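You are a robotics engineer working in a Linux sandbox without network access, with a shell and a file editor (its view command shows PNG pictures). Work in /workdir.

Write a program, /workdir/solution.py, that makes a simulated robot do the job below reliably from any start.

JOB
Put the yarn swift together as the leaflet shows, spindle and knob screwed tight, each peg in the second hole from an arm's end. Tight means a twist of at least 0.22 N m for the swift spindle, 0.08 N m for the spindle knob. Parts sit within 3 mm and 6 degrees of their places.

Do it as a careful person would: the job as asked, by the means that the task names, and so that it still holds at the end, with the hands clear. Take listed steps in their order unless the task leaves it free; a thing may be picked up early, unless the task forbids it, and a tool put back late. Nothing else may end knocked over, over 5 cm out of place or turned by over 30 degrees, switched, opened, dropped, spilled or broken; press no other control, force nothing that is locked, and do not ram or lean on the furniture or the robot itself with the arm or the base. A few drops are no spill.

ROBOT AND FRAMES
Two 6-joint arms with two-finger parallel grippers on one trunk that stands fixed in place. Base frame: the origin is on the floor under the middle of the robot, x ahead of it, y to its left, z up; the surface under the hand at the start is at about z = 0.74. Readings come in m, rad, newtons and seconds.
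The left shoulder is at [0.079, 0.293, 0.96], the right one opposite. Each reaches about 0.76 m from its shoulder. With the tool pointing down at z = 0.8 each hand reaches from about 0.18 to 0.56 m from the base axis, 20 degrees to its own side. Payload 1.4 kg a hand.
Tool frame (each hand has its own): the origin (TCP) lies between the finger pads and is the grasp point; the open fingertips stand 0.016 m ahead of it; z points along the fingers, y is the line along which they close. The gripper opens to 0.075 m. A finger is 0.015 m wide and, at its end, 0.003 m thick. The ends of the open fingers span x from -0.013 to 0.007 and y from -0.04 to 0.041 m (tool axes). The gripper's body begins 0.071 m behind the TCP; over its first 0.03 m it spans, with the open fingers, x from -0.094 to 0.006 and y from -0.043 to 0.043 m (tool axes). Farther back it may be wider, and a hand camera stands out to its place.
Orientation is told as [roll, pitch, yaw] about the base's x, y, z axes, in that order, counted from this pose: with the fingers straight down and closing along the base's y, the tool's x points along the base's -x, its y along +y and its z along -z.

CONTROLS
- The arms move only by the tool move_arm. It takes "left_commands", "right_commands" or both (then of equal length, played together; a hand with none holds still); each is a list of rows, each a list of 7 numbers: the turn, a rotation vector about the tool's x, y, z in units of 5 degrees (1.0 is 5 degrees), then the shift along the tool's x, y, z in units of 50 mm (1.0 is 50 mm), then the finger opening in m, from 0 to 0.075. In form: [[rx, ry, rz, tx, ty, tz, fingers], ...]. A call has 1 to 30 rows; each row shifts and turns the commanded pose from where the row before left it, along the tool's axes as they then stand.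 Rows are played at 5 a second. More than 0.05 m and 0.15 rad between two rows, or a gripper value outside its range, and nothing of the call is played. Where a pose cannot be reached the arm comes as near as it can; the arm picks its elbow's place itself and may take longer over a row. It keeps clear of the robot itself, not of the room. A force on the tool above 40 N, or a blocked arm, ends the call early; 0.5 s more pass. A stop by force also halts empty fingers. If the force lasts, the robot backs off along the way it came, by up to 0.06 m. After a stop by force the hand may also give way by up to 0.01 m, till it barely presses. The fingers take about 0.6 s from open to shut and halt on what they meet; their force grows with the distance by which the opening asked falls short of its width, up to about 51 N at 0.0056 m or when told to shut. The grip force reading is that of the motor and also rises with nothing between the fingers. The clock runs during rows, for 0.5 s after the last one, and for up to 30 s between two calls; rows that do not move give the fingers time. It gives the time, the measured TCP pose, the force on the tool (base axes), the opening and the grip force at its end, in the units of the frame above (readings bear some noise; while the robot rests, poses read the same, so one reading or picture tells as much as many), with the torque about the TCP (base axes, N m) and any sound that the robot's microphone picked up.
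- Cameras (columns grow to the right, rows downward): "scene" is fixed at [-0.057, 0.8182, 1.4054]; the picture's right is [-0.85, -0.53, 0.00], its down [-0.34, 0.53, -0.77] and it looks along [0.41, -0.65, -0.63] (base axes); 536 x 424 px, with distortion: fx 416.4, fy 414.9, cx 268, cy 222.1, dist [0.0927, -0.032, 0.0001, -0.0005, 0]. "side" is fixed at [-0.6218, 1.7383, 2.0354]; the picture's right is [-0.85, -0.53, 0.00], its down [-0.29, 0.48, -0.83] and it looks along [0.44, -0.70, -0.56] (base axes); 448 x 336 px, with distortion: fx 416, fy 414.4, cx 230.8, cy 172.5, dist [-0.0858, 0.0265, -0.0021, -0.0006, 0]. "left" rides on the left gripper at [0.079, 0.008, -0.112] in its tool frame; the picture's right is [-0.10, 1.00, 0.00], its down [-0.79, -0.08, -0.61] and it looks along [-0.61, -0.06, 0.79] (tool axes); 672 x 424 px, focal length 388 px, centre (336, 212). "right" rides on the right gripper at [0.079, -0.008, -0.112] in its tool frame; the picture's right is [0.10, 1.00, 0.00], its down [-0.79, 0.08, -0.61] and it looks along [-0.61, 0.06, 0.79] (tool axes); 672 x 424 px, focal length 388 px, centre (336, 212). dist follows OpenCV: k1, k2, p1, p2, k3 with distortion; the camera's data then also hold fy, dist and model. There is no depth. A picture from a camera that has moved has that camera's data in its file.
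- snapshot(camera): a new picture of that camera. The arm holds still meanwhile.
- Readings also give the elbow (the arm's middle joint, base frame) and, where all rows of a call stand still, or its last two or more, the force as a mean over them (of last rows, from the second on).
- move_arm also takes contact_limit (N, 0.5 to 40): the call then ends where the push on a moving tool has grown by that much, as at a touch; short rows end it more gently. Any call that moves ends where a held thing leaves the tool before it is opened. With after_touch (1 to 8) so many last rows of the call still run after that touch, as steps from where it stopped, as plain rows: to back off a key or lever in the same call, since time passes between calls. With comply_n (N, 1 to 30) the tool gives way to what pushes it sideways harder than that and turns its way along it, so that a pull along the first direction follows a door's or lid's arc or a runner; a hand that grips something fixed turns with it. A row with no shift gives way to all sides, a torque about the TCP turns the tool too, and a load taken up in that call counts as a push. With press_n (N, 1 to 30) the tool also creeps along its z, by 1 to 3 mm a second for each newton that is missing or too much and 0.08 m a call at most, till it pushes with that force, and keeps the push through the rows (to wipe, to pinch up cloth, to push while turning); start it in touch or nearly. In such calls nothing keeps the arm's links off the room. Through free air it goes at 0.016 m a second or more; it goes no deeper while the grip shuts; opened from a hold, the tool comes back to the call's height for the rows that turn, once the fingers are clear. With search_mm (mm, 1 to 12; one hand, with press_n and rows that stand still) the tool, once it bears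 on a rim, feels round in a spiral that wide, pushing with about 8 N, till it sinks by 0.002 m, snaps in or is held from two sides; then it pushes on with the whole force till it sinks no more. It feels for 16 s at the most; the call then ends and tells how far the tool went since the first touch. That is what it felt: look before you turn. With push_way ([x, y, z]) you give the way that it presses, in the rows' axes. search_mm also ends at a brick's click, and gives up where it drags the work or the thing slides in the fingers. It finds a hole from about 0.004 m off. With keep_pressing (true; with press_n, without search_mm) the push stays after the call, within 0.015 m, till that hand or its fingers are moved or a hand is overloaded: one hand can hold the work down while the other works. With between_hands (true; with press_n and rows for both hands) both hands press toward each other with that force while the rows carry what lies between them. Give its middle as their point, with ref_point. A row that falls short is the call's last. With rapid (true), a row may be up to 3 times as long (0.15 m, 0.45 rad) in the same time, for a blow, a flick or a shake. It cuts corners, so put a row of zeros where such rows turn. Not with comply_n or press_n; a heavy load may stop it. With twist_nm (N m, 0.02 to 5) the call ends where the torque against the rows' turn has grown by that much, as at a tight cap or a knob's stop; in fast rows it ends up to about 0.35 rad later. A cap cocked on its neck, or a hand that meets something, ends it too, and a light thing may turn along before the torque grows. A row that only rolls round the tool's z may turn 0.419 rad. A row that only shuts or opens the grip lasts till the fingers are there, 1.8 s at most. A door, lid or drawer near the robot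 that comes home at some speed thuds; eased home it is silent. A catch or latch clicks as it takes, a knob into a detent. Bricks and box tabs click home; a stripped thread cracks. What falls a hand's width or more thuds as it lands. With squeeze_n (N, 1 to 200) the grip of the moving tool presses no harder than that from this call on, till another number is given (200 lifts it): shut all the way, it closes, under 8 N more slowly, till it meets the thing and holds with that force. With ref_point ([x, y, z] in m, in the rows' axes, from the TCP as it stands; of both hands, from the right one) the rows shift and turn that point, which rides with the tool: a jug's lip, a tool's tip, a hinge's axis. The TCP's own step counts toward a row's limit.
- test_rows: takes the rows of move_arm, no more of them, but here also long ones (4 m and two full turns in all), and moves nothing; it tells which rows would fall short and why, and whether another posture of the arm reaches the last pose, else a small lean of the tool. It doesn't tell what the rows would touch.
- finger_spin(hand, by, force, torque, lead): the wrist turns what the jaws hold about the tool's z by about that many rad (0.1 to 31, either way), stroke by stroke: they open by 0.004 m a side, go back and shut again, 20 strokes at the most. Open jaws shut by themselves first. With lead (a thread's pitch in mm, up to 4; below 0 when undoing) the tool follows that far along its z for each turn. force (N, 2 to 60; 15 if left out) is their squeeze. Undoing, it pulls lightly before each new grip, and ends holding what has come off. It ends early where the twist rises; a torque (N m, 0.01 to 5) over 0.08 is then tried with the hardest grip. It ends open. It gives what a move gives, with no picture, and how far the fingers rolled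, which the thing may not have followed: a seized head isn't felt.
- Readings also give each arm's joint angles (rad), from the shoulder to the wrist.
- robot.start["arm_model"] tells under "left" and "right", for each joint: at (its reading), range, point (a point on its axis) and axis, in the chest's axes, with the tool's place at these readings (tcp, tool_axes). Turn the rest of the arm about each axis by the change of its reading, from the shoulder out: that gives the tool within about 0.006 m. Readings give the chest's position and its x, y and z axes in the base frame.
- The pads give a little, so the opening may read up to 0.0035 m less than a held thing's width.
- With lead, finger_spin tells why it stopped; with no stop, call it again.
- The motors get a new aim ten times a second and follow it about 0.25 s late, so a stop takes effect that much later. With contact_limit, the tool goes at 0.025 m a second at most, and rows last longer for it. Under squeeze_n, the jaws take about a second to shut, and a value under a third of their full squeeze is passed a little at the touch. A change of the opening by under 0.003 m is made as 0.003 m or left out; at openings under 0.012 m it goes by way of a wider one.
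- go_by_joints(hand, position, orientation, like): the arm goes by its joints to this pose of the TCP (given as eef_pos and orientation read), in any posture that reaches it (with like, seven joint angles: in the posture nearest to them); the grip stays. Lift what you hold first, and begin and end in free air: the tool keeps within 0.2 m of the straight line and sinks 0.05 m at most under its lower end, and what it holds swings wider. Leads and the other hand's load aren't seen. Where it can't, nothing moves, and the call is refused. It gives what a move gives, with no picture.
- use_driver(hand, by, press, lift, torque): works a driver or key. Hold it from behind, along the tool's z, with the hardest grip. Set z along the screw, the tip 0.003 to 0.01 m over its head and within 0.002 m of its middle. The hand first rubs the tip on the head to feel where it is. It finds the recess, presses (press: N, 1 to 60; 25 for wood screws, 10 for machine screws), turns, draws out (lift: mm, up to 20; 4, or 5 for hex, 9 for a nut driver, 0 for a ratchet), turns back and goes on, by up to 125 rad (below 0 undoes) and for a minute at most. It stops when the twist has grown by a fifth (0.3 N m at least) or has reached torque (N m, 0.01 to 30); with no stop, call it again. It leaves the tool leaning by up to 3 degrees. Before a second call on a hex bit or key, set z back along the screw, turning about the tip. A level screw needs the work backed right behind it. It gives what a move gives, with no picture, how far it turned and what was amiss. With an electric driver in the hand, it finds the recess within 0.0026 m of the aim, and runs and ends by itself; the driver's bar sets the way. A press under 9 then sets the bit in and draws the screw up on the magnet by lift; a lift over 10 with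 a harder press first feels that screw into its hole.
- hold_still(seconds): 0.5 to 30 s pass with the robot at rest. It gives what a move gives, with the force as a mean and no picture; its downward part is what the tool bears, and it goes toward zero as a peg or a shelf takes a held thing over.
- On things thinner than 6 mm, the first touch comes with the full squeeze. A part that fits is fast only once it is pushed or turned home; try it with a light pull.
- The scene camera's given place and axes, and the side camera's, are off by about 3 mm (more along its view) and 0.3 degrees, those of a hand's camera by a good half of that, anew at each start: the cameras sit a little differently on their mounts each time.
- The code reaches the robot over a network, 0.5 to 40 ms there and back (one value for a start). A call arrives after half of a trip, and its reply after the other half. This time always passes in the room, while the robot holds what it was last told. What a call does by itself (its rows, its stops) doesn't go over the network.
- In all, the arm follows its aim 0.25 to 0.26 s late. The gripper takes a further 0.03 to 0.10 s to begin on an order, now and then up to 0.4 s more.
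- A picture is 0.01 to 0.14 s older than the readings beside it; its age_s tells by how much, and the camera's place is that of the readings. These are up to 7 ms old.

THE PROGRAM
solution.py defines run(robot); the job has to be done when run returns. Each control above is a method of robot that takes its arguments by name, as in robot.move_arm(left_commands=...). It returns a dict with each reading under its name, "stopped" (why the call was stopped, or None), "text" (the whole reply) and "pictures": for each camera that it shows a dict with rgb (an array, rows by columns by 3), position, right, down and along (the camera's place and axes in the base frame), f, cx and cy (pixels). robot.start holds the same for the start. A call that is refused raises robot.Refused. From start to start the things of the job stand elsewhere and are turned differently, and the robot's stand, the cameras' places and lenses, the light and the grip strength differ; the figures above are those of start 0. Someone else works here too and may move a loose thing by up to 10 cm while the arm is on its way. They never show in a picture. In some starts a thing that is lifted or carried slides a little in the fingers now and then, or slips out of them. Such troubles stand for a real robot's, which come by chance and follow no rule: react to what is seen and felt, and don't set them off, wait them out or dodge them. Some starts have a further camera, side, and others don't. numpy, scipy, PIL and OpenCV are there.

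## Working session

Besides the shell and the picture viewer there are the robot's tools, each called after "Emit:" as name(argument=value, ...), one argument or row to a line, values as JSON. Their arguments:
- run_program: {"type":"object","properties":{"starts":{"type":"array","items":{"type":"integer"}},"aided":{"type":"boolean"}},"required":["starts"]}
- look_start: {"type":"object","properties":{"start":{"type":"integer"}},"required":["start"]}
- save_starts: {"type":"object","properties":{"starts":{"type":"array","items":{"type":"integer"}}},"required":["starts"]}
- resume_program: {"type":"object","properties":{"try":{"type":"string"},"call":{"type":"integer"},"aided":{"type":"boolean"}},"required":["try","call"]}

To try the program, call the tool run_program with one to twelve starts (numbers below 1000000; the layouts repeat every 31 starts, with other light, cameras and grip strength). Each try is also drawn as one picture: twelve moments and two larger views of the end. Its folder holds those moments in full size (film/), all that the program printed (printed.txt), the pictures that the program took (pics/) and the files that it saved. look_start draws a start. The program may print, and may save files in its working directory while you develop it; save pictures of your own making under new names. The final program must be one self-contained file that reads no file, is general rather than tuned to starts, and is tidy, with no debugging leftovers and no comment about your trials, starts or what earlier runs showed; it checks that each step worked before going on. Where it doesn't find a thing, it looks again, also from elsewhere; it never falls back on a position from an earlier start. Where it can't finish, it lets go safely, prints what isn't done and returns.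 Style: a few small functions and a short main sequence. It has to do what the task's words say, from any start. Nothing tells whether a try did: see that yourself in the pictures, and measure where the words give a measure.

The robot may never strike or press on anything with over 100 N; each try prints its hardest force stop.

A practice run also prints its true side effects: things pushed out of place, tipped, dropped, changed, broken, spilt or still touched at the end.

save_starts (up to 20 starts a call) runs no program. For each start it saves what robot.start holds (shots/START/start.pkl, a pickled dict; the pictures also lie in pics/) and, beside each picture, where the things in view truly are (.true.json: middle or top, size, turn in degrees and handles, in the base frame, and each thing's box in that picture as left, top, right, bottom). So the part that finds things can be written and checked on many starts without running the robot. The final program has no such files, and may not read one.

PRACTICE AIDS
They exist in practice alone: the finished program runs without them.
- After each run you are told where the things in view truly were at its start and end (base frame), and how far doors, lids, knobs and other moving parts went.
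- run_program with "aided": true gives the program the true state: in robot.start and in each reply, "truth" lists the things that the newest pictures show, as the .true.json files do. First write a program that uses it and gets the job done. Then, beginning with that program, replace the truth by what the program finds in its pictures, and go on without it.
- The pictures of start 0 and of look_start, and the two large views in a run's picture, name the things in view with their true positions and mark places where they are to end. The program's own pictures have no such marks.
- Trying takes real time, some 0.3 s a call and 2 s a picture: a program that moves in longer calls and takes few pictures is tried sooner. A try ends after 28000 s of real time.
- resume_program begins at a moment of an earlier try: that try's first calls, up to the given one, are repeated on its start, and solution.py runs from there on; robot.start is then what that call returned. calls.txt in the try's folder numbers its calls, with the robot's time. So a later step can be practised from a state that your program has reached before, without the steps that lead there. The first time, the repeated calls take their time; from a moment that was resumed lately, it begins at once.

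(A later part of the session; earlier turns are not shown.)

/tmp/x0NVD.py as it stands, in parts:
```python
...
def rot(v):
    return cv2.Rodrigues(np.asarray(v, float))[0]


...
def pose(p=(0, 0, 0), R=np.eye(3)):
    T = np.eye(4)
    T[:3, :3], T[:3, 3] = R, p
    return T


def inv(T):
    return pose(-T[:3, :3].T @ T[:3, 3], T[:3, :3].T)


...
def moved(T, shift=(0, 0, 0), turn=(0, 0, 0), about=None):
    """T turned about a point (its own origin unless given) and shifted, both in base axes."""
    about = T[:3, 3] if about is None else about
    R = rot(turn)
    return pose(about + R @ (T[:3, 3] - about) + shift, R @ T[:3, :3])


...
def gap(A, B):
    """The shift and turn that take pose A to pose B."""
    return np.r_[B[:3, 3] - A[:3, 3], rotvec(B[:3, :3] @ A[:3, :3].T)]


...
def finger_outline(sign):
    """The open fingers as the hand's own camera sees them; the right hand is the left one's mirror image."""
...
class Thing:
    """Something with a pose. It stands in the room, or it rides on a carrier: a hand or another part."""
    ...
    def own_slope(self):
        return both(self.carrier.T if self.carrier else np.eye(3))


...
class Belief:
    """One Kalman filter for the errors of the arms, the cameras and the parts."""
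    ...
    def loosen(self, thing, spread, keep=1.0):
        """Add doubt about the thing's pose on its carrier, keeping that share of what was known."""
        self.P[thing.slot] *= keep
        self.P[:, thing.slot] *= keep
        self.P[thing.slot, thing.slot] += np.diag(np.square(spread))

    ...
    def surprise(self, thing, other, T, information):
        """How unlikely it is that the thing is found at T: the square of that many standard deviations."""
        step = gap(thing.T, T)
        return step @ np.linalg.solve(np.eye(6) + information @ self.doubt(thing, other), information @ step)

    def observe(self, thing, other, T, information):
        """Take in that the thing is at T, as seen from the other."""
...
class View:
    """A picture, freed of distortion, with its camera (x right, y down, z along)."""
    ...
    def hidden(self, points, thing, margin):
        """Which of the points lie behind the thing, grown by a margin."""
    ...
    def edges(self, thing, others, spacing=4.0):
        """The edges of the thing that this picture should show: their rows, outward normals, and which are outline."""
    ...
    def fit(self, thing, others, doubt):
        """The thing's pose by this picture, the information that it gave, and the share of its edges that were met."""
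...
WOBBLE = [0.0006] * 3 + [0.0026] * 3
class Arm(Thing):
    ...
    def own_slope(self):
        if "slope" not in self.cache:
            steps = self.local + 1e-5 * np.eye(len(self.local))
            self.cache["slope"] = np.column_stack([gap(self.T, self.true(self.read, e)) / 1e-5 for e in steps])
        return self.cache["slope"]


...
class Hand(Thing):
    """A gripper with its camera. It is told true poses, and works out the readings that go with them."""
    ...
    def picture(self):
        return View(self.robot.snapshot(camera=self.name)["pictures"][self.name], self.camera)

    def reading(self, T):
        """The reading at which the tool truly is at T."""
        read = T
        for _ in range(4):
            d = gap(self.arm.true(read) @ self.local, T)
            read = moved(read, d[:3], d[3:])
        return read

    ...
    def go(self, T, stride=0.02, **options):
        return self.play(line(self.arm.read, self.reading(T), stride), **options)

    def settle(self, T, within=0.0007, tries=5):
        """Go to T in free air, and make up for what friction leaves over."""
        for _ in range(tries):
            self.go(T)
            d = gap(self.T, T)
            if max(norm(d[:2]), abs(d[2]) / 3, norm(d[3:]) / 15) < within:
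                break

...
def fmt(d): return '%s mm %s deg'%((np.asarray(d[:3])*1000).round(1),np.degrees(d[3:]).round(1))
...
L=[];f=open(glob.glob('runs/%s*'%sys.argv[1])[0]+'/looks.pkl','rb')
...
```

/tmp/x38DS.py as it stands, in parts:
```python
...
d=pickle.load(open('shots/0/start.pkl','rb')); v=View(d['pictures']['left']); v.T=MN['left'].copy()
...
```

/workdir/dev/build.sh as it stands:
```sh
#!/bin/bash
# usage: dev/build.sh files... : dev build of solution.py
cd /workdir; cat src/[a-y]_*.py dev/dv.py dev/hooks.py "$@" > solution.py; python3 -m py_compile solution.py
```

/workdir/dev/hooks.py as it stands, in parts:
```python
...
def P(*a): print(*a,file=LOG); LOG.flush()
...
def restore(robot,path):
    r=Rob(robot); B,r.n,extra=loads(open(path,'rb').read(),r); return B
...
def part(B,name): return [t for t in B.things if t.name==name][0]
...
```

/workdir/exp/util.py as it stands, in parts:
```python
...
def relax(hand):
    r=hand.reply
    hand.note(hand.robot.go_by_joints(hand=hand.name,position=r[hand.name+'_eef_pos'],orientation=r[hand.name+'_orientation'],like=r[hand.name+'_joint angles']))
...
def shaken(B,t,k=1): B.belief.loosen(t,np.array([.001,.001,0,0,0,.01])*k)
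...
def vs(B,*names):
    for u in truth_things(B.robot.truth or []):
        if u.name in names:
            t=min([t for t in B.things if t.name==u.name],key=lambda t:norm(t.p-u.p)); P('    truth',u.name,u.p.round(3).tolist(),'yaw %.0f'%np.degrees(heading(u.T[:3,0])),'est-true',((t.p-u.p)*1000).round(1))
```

View /workdir/m.png

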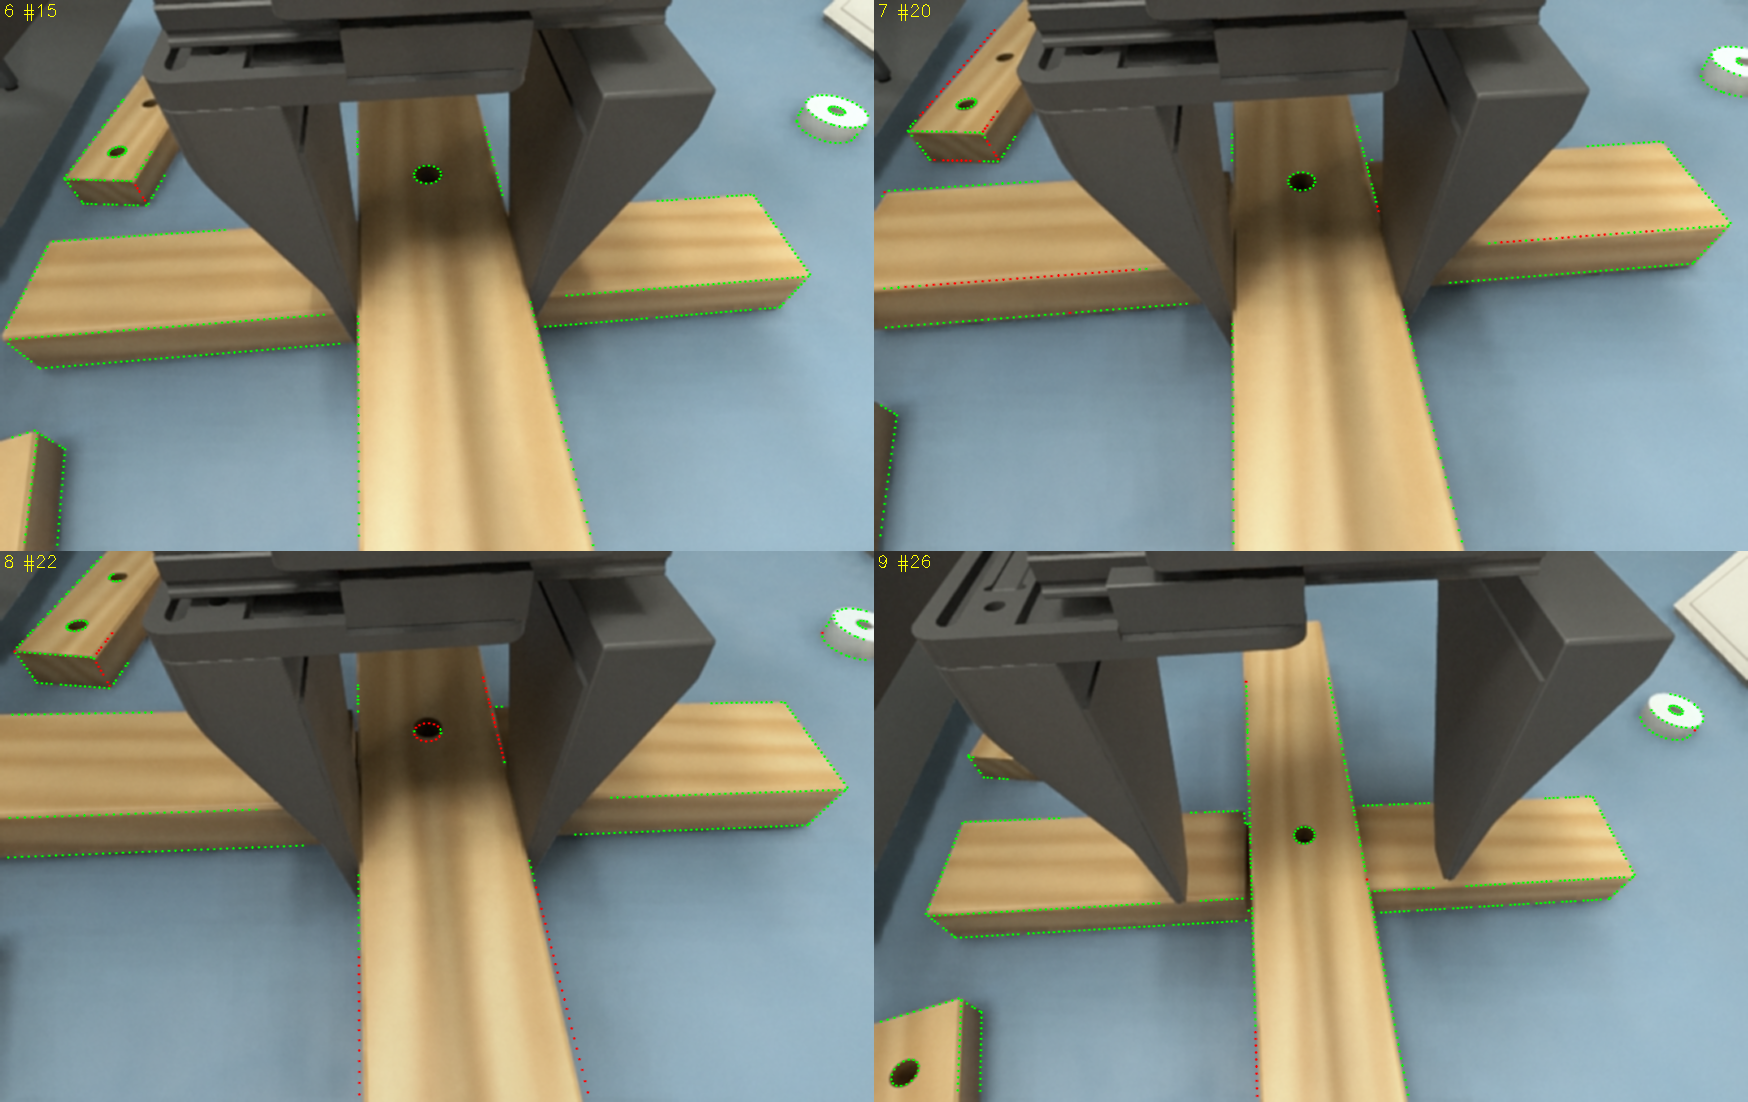

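```bash
cd /workdir && cat > src/g_bench.py <<'E'

# ---------------------------------------------------------------- the bench: what is on it, and keeping track of that

LEEWAY = np.diag(np.square([0.0015] * 3 + [0.008] * 3))
SLIDE = np.array([0.001, 0.001, 0.0001, 0.001, 0.001, 0.01])
SLIP = np.array([0.001, 0.0001, 0.001, 0.004, 0.02, 0.002])


class Bench:
    def __init__(self, robot):
        self.robot, self.belief, self.things = robot, Belief(), []
        self.hands = [Hand(robot, side, self.belief) for side in ("left", "right")]
        for hand in self.hands:
            view = View(robot.start["pictures"][hand.name], hand.camera)
            self.sight(view, Thing("fingers", finger_outline(hand.sign), carrier=hand), [])

    def sight(self, view, thing, others):
        """Fit the thing to the picture. True if it is seen, False if it is not where it should be, None if hidden."""
        doubt = 2 * self.belief.doubt(thing, view.camera) + LEEWAY
        play = SLIP if thing.carrier in self.hands else SLIDE
        found = view.fit(thing, others, doubt)
        if found is None:
            return None
        if found[2] < 0.8:
            axes = thing.own_slope()
            again = view.fit(thing, others, doubt + axes @ np.diag(np.square(4 * play)) @ axes.T)
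            found = again if again and again[2] > found[2] + 0.12 else found
        T, information, met = found
        for size in (0.5, 1, 2, 4, 0) if met > 0.6 else ():
            if self.belief.surprise(thing, view.camera, T, information) < 12:
                self.belief.observe(thing, view.camera, T, information)
                return True
            self.belief.loosen(view.camera.carrier, np.multiply(WOBBLE, min(size, 1)))
            if thing.slot:
                self.belief.loosen(thing, play * size)
        return False

    def look(self, hand):
        view = hand.picture()
        everything = self.things + self.hands
        shown = {thing: len(view.edges(thing, [hand])[0]) for thing in self.things}
        for thing in self.things:
            if thing.carrier is hand:
                self.belief.loosen(thing, SLIP * 0.3)
        return {thing: self.sight(view, thing, [other for other in everything if other is not thing])
                for thing in sorted(self.things, key=shown.get, reverse=True) if shown[thing]}

E
cat > dev/lg.sh <<'E'
#!/bin/bash
# usage: dev/lg.sh [run prefix] : prints a run's log
cd /workdir; d=$(ls -d runs/${1}*/ | tail -1); echo $d; sed 's/left_mean force[^|]*| right_mean force: [^]]*]//; s/the force on the tool changed by as much as was asked; the commanded pose now lies on the row.s line, as far along as the tool got/TOUCH/; s/, /,/g' $d/log.txt | cut -c1-${2:-300}
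E
chmod +x dev/lg.sh
cat > exp/e3.py <<'E'
def wiggle(hand,T,radius,turns,per=5):
    base=hand.reading(T); n=turns*per
    path=[moved(base,radius*min(1,(n-1-i)/n*1.3)*np.array([np.cos(2*np.pi*i/per),np.sin(2*np.pi*i/per),0])) for i in range(n)]
    hand.play(path)
def run(robot):
    B=restore(robot,glob.glob('/workdir/runs/009*/cp_hover.pkl')[0]); L,R=B.hands
    lf,uf,sp=part(B,'lower foot'),part(B,'upper foot'),part(B,'spindle')
    seat=pose(R=rot(-Z*np.pi/2))
    def off(): shaken(B,lf,.3); B.look(L); d=gap(lf.T@seat,uf.T); P('OFF',fmt(d)); vs(B,'lower foot','upper foot'); return d
    for o in ([0.0015,0],[0,0.0015],[0,0],[-.001,-.001]):
        P('=== try',o)
        at=lambda h: moved(lf.T@seat,[*o,h])@inv(uf.local)
        L.settle(at(0.0135),0.0005); 
        L.go(at(0.0075),0.003); d=off()
        if d[2]>0.009:
            o=[0,0]; wiggle(L,at(0.006),0.003,3); d=off()
        if d[2]<0.009:
            L.go(at(0.002),0.004); relax(L); L.go(at(0.015),0.004); off()
E
dev/build.sh exp/util.py exp/e3.py
```

```text
(no output)
```

Emit:
resume_program(
  try="009_start17",
  call=20,
  aided=true,
)

```text
start 17: the program ran to its end; ended at 58 s after 29 calls; force stops 0; side effects: swift cross is still touched; picture: runs/010_start17/film.png
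truly, at the start (base frame, m): lower swift foot middle [0.332, 0.231, 0.752], turned -1.0 degrees; upper swift foot middle [0.481, 0.509, 0.752], turned 179.0 degrees; bearing ring middle [0.566, 0.32, 0.745], turned 154.0 degrees; swift arm middle [0.225, 0.497, 0.748], turned -99.0 degrees; swift arm middle [0.241, -0.016, 0.748], turned -76.0 degrees; yarn peg middle [0.383, -0.028, 0.805], turned -117.0 degrees; yarn peg middle [0.433, -0.054, 0.805], turned -117.0 degrees; yarn peg middle [0.358, -0.077, 0.805], turned -117.0 degrees; yarn peg middle [0.408, -0.103, 0.805], turned -117.0 degrees; swift spindle middle [0.465, 0.009, 0.795], turned -117.0 degrees; spindle knob middle [0.554, 0.142, 0.751], turned -9.0 degrees; red t-shirt middle [0.395, -0.619, 0.742], its own corners (two of the hem, then the upper outer ends) [[0.178, -0.487, 0.742], [0.204, -0.787, 0.743], [0.516, -0.84, 0.743], [0.476, -0.381, 0.743]], the middle of its top edge [0.574, -0.604, 0.742], 100% lying open; peg block middle [0.415, -0.027, 0.755], turned -117.0 degrees; leaflet middle [0.734, 0.23, 0.873], turned -90.0 degrees
truly, at the end (base frame, m): lower swift foot middle [0.332, 0.23, 0.752], turned -1.0 degrees; upper swift foot middle [0.332, 0.228, 0.763], turned -91.0 degrees; bearing ring middle [0.566, 0.32, 0.745], turned 154.0 degrees; swift arm middle [0.225, 0.497, 0.748], turned -99.0 degrees; swift arm middle [0.241, -0.016, 0.748], turned -76.0 degrees; yarn peg middle [0.383, -0.028, 0.805], turned -117.0 degrees; yarn peg middle [0.433, -0.054, 0.805], turned -117.0 degrees; yarn peg middle [0.358, -0.077, 0.805], turned -117.0 degrees; yarn peg middle [0.408, -0.103, 0.805], turned -117.0 degrees; swift spindle middle [0.465, 0.009, 0.795], turned -117.0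 degrees; spindle knob middle [0.554, 0.142, 0.751], turned -9.0 degrees; peg block middle [0.415, -0.027, 0.755], turned -117.0 degrees; red t-shirt middle [0.395, -0.619, 0.742], its own corners (two of the hem, then the upper outer ends) [[0.178, -0.487, 0.742], [0.204, -0.787, 0.743], [0.516, -0.84, 0.743], [0.476, -0.381, 0.743]], the middle of its top edge [0.574, -0.604, 0.742], 100% lying open; leaflet middle [0.734, 0.23, 0.873], turned -90.0 degrees
```

```bash
cd /workdir; dev/lg.sh | grep -v "^ look"
```

```text
runs/010_start17/
=== try [0.0015,0]
   #21 29.2s l 1r  [0.3342,0.1862,0.7736] F [0.1,0.2,-1.5] M [-0.08,-0.02,0.01] g 0.0438 54 
   #22 29.9s l 1r  [0.3337,0.1866,0.7751] F [0.4,0.0,-2.0] M [-0.07,-0.01,0.03] g 0.0438 55 
   #23 31.0s l 3r  [0.3335,0.1867,0.7723] F [-2.0,1.0,2.1] M [0.12,0.07,0.04] g 0.0438 54 
OFF [ 1.4  0.4 11.3] mm [-0.1  0.   0.1] deg
    truth lower foot [0.332,0.23,0.752] yaw -1 est-true [0.3 0.3 0.1]
    truth upper foot [0.334,0.23,0.763] yaw -91 est-true [-0.3  0.7  0.4]
   #25 34.8s l 15r  [0.3333,0.1858,0.7717] F [-1.1,1.0,5.9] M [0.13,-0.15,0.06] g 0.0438 54 
OFF [ 1.4  0.5 10.8] mm [-0.  -0.  -0.1] deg
    truth lower foot [0.332,0.23,0.752] yaw -1 est-true [ 0.4 -0.2  0.1]
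    truth upper foot [0.334,0.23,0.763] yaw -92 est-true [-0.2  0.3 -0.1]
=== try [0,0.0015]
   #27 35.8s l 1r  [0.3335,0.1863,0.7719] F [0.1,0.6,3.6] M [0.07,-0.09,0.03] g 0.0438 54 
   #28 36.5s l 1r  [0.3337,0.1871,0.7723] F [1.3,-0.1,0.1] M [0.01,-0.04,0.01] g 0.0438 54 
   #29 37.3s l 1r  [0.331,0.1864,0.7718] F [0.6,0.2,-2.0] M [-0.07,0.04,-0.06] g 0.0438 54 
   #30 38.0s l 1r  [0.3281,0.1869,0.7724] F [-0.2,0.1,-3.4] M [-0.03,-0.06,0.03] g 0.0438 54 
   #31 38.7s l 1r  [0.33,0.1872,0.7741] F [-0.4,-0.3,-3.7] M [-0.06,-0.02,-0.02] g 0.0438 54 
   #32 39.9s l 3r  [0.3321,0.1861,0.7719] F [-0.8,1.8,1.1] M [0.12,-0.07,0.05] g 0.0438 54 
OFF [ 0.1  0.6 10.9] mm [-0.1  0.3 -0.1] deg
    truth lower foot [0.332,0.23,0.752] yaw -1 est-true [ 0.3 -0.2  0.1]
    truth upper foot [0.332,0.23,0.763] yaw -92 est-true [ 0.3  0.5 -0. ]
   #34 43.7s l 15r  [0.332,0.1864,0.7702] F [-1.3,-1.0,3.6] M [0.33,0.1,0.04] g 0.0438 54 
OFF [0.1 0.9 9.3] mm [ 0.7 -0.  -0.1] deg
    truth lower foot [0.332,0.23,0.752] yaw -1 est-true [ 0.2 -0.   0.1]
    truth upper foot [0.332,0.23,0.762] yaw -91 est-true [ 0.3  0.9 -0.5]
=== try [0,0]
   #36 44.6s l 1r  [0.3321,0.1865,0.7706] F [0.0,0.1,-0.3] M [-0.02,-0.05,0.03] g 0.0438 53 
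   #37 45.3s l 1r  [0.3323,0.1855,0.7725] F [0.3,-0.8,-2.5] M [-0.07,-0.03,0.0] g 0.0438 55 
   #38 46.1s l 1r  [0.3324,0.1853,0.7745] F [0.5,-0.3,-1.9] M [-0.03,0.0,-0.01] g 0.0438 54 
   #39 47.0s l 2r  [0.332,0.1855,0.7714] F [-1.0,0.0,0.4] M [-0.02,0.0,0.03] g 0.0438 54 
OFF [-0.1 -0.4  9.9] mm [-0.  -0.1  0.1] deg
    truth lower foot [0.332,0.23,0.752] yaw -1 est-true [0.3 0.  0.1]
    truth upper foot [0.332,0.228,0.763] yaw -91 est-true [ 0.2  1.7 -1. ]
   #41 50.8s l 15r  [0.332,0.185,0.771] F [-1.2,0.4,3.3] M [0.21,-0.08,0.07] g 0.0438 54 
OFF [ 0.1 -0.3  9.8] mm [ 0.3  0.3 -0.3] deg
    truth lower foot [0.332,0.23,0.752] yaw -1 est-true [ 0.3 -0.2  0.2]
    truth upper foot [0.332,0.228,0.763] yaw -92 est-true [ 0.4  1.5 -1. ]
=== try [-0.001,-0.001]
   #43 51.7s l 1r  [0.3324,0.1854,0.7716] F [-0.6,-0.6,-0.9] M [0.02,0.06,0.01] g 0.0438 54 
   #44 52.5s l 1r  [0.3308,0.1847,0.7727] F [-1.4,0.5,-2.2] M [-0.06,-0.03,0.0] g 0.0438 54 
   #45 53.2s l 1r  [0.3311,0.1845,0.7742] F [0.1,0.3,-2.2] M [-0.02,-0.04,0.0] g 0.0438 54 
   #46 54.1s l 2r  [0.3318,0.1846,0.7723] F [-0.2,0.0,-2.0] M [-0.02,-0.01,0.01] g 0.0438 54 
OFF [ 0.1 -0.4 10.9] mm [ 0.2 -0.1  0. ] deg
    truth lower foot [0.332,0.23,0.752] yaw -1 est-true [ 0.2 -0.2  0.2]
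    truth upper foot [0.332,0.228,0.764] yaw -91 est-true [ 0.2  1.4 -1. ]
   #48 57.9s l 15r  [0.3318,0.184,0.7717] F [-1.3,0.9,3.6] M [0.03,-0.08,0.07] g 0.0438 55 
OFF [ 0.1 -0.5 10.1] mm [-0.4 -0.   0.1] deg
    truth lower foot [0.332,0.23,0.752] yaw -1 est-true [ 0.1 -0.4  0.2]
    truth upper foot [0.332,0.228,0.763] yaw -91 est-true [ 0.2  1.1 -0.7]
```

```bash
cd /workdir; ls; ls runs; wc -l src/*.py dev/*.py exp/*.py; cat src/a_geom.py src/b_shapes.py
```

```text
__pycache__
dev
exp
m.png
m1.png
m2.png
pics
runs
shots
solution.py
src
src_old
start0
tools_lay.py
003_start0
004_start0
005_start0
005_start3
006_start17
007_start0
007_start17
008_start17
009_start17
010_start17
   85 src/a_geom.py
  128 src/b_shapes.py
  101 src/c_belief.py
   49 src/d_kin.py
  159 src/e_vision.py
  114 src/f_hand.py
   47 src/g_bench.py
   26 dev/base0.py
   52 dev/dv.py
   54 dev/hooks.py
   29 dev/kin.py
   18 dev/mont.py
    2 dev/replay.py
   52 dev/resid.py
   23 exp/e1.py
   28 exp/e2.py
   18 exp/e3.py
   47 exp/m1.py
   40 exp/util.py
 1072 total
"""Assembles the yarn swift: feet, spindle, ring, arms, knob and pegs, in the leaflet's order.

The joints read some degrees off, so every grasp and every fit is aimed by the hand's own camera:
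models of the parts are fitted to the edges in its picture, and the hand moves by what they show.
"""
import itertools

import cv2
import numpy as np
from scipy.linalg import block_diag
from scipy.spatial import ConvexHull
from scipy.spatial.transform import Rotation

# ---------------------------------------------------------------- poses

X, Y, Z = np.eye(3)
DOWN = np.diag([-1.0, 1.0, -1.0])
TABLE = 0.74


def unit(v):
    v = np.asarray(v, float)
    return v / np.maximum(np.linalg.norm(v, axis=-1, keepdims=True), 1e-12)


def rot(v):
    return cv2.Rodrigues(np.asarray(v, float))[0]


def rotvec(R):
    return Rotation.from_matrix(R[:3, :3]).as_rotvec()


def pose(p=(0, 0, 0), R=np.eye(3)):
    T = np.eye(4)
    T[:3, :3], T[:3, 3] = R, p
    return T


def inv(T):
    return pose(-T[:3, :3].T @ T[:3, 3], T[:3, :3].T)


def apply(T, points):
    return np.asarray(points) @ T[:3, :3].T + T[:3, 3]


def moved(T, shift=(0, 0, 0), turn=(0, 0, 0), about=None):
    """T turned about a point (its own origin unless given) and shifted, both in base axes."""
    about = T[:3, 3] if about is None else about
    R = rot(turn)
    return pose(about + R @ (T[:3, 3] - about) + shift, R @ T[:3, :3])


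def raised(T, height):
    return pose(T[:3, 3] + Z * height, T[:3, :3])


def gap(A, B):
    """The shift and turn that take pose A to pose B."""
    return np.r_[B[:3, 3] - A[:3, 3], rotvec(B[:3, :3] @ A[:3, :3].T)]


def between(A, B, share):
    d = gap(A, B) * share
    return moved(A, d[:3], d[3:])


def heading(v):
    return np.arctan2(v[1], v[0])


def wrap(angle, period=2 * np.pi):
    return (angle + period / 2) % period - period / 2


def swing(a, b):
    """The shortest turn that takes direction a to direction b."""
    axis = np.cross(a, b)
    return unit(axis) * np.arctan2(np.linalg.norm(axis), np.dot(a, b))


def norm(v):
    return float(np.linalg.norm(v))


# ---------------------------------------------------------------- shapes of the parts

SMOOTH, SHARP, HOLE = range(3)


class Shape:
    """Sampled edges for fitting to pictures, and convex pieces for hiding and for clearance."""

    def __init__(self, margin=0.0007):
        self.edges = np.zeros((0, 15))
        self.hulls = []
        self.radius, self.margin = 0.0, margin

    def edge(self, a, b, face1, face2, kind, rounding=0.0):
        a, b = np.asarray(a, float), np.asarray(b, float)
        count = int(norm(b - a) / 0.00201) + 1
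        points = a + np.outer((np.arange(count) + 0.5) / count, b - a)
        rest = np.r_[unit(b - a), face1, face2, kind, norm(b - a) / count, rounding]
        self.edges = np.vstack([self.edges, np.c_[points, np.tile(rest, (count, 1))]])

    def hull(self, corners):
        corners = np.asarray(corners, float)
        planes = np.unique(ConvexHull(corners).equations.round(5), axis=0)
        self.hulls.append((planes, corners))
        self.radius = max(self.radius, np.linalg.norm(corners, axis=1).max())
        return self

    def box(self, low, high):
        return self.hull(list(itertools.product(*zip(low, high))))

    def prism(self, outline, half):
        """An outline in x and z, counter-clockwise, drawn out along y. Its long edges and its corners are rounded."""
        corners = np.array([(x, 0, z) for x, z in outline], float)
        faces = unit(np.cross(Y, np.roll(corners, -1, 0) - corners))
        for i, (a, b) in enumerate(zip(corners, np.roll(corners, -1, 0))):
            rounding = 0.0007 if abs(b[0] - a[0]) > 0.05 else 0.0017 if abs(a[0]) > 0.05 else 0
            for side in (-Y, Y):
                self.edge(a + side * half, b + side * half, faces[i], side, SHARP, rounding)
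            self.edge(a - Y * half, a + Y * half, faces[i - 1], faces[i], SHARP)
        return self

    def lathe(self, profile, sides=36):
        """A turned body: (radius, z) from its foot to its top."""
        profile = np.array([(0, profile[0][1]), *profile, (0, profile[-1][1])], float)
        slopes = unit(np.diff(profile, axis=0)) @ [[0, -1], [1, 0]]
        step = 2 * np.pi / sides

        def turned(v, k):
            return np.array([v[0] * np.cos(k * step), v[0] * np.sin(k * step), v[1]])

        for i in range(1, len(profile) - 1):
            kind = SHARP if slopes[i - 1] @ slopes[i] < 0.8 else SMOOTH
            a, b = profile[i], profile[i + 1]
            for k in range(sides):
                self.edge(turned(a, k), turned(a, k + 1), turned(slopes[i - 1], k + 0.5),
                          turned(slopes[i], k + 0.5), kind)
                if b[1] > a[1]:
                    self.edge(turned(a, k), turned(b, k), turned(slopes[i], k - 0.5), turned(slopes[i], k + 0.5), SMOOTH)
            if b[1] > a[1]:
                self.hull([turned(v, k) for v in (a, b) for k in range(0, sides, 3)])
        return self

    def hole(self, x, y, z, radius, up):
        ring = [np.array([x + radius * np.cos(a), y + radius * np.sin(a), z]) for a in np.linspace(0, 2 * np.pi, 17)]
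        for a, b in zip(ring, ring[1:]):
            self.edge(a, b, Z * up, unit((a + b) / 2 - [x, y, z]), HOLE)
        return self


def bar(length, width, height, notch_up, floor, pads, holes):
    """A bar with a half-lap notch whose floor is at that z. It stands on pads."""
    l, w, h, n = length / 2, width / 2, height / 2, width / 2 + 0.00035
    low = pads + 0.001 - h
    if notch_up:
        outline = [(-l, low), (l, low), (l, h), (n, h), (n, floor), (-n, floor), (-n, h), (-l, h)]
    else:
        outline = [(-l, low), (-n, low), (-n, floor), (n, floor), (n, low), (l, low), (l, h), (-l, h)]
    shape = Shape().prism(outline, w).box((-l, -w, low), (-n, w, h)).box((n, -w, low), (l, w, h))
    shape.box((-l, -w, low if notch_up else floor), (l, w, floor if notch_up else h))
    for x, radius in holes:
        shape.hole(x, 0, floor if notch_up and x == 0 else h, radius, 1)
    return shape


ARM_HOLES = [(x, 0.004) for x in (0, -0.18, -0.14, -0.1, 0.1, 0.14, 0.18)]
LOWER_FOOT = bar(0.28, 0.044, 0.024, True, 0.0015, 0.003, [(0, 0.00675)])
UPPER_FOOT = bar(0.28, 0.044, 0.024, False, 0.0015, 0.003, [(0, 0.00435)])
LOWER_ARM = bar(0.4, 0.032, 0.016, True, 0, 0, ARM_HOLES)
UPPER_ARM = bar(0.4, 0.032, 0.016, False, 0, 0, ARM_HOLES)
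RING = Shape().lathe([(0.0147, -0.005), (0.0152, 0.005)]).hole(0, 0, 0.005, 0.004, 1)
KNOB = Shape().lathe([(0.009, -0.0115), (0.009, -0.006), (0.015, -0.006), (0.015, 0.008), (0.012, 0.0115)])
SPINDLE = Shape().lathe([(0.004, -0.045), (0.004, -0.025), (0.0168, -0.025), (0.0168, 0.002), (0.012, 0.009),
                         (0.004, 0.009), (0.004, 0.045)])
PEG = Shape().lathe([(0.004, -0.049), (0.004, -0.035), (0.007, -0.035), (0.006, 0.02), (0.008, 0.035), (0.008, 0.046), (0.005, 0.049)])
BLOCK = Shape().prism([(-0.095, -0.014), (0.095, -0.014), (0.095, 0.015), (-0.095, 0.015)], 0.055)
BLOCK.box((-0.095, -0.055, -0.015), (0.095, 0.055, 0.015))

FINGER = [(x, y, 0.017) for x in (-0.003, 0.007) for y in (0, 0.002)] + [(0.008, 0.007, -0.015), (-0.02, 0.006, -0.015),
                                                                         (-0.02, 0, -0.015), (0.008, 0, -0.015)]
KNUCKLE = FINGER[4:] + [(x, y, z) for x in (-0.06, 0.009) for y in (0, 0.024) for z in (-0.055, -0.072)]


def gripper(opening):
    """The fingers and the body of a hand, in its tool frame."""
    shape = Shape(0.002).box((-0.094, -0.043, -0.101), (0.006, 0.043, -0.062))
    for side in (-1, 1):
        for piece in (FINGER, KNUCKLE):
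            shape.hull((np.array(piece) + Y * opening / 2) * [1, side, 1])
    return shape


FINGER_OUTLINE = [  # mm, in the left hand's tool frame, fully open
    (8.9, -38.3, 9.0, 8.8, -42.8, -15.2), (9.0, -44.0, -19.0, 8.6, -59.6, -54.9), (8.6, -60.1, -57.4, 8.8, -60.0, -62.4),
    (-43.2, -36.3, -44.0, -6.0, -36.0, 9.0), (-2.1, -37.0, 13.6, 4.5, -37.1, 14.0), (7.5, -36.9, 12.0, 7.5, -38.4, 12.3),
    (8.7, 43.6, -14.1, 8.8, 39.6, 8.0), (8.7, 57.3, -47.8, 8.9, 44.8, -18.5), (8.9, 59.1, -71.2, 8.7, 59.2, -56.0),
    (-8.1, 37.6, 13.7, -39.2, 38.5, -28.8), (1.8, 38.5, 18.3, -4.9, 38.3, 17.5), (7.7, 39.4, 12.0, 7.7, 38.0, 12.2),
    (8.5, 25.0, -65.5, 8.8, 7.3, -65.6)]


def finger_outline(sign):
    """The open fingers as the hand's own camera sees them; the right hand is the left one's mirror image."""
    shape, mirror = Shape(), np.array([1, sign, 1])
    for a, b in np.reshape(FINGER_OUTLINE, (-1, 2, 3)) / 1000:
        sight = unit(np.array([0.079, 0.008, -0.112]) - a)
        out = unit(np.cross(b - a, sight))
        shape.edge(a * mirror, b * mirror, unit(out + sight) * mirror, unit(out - sight) * mirror, SMOOTH)
    return shape
```

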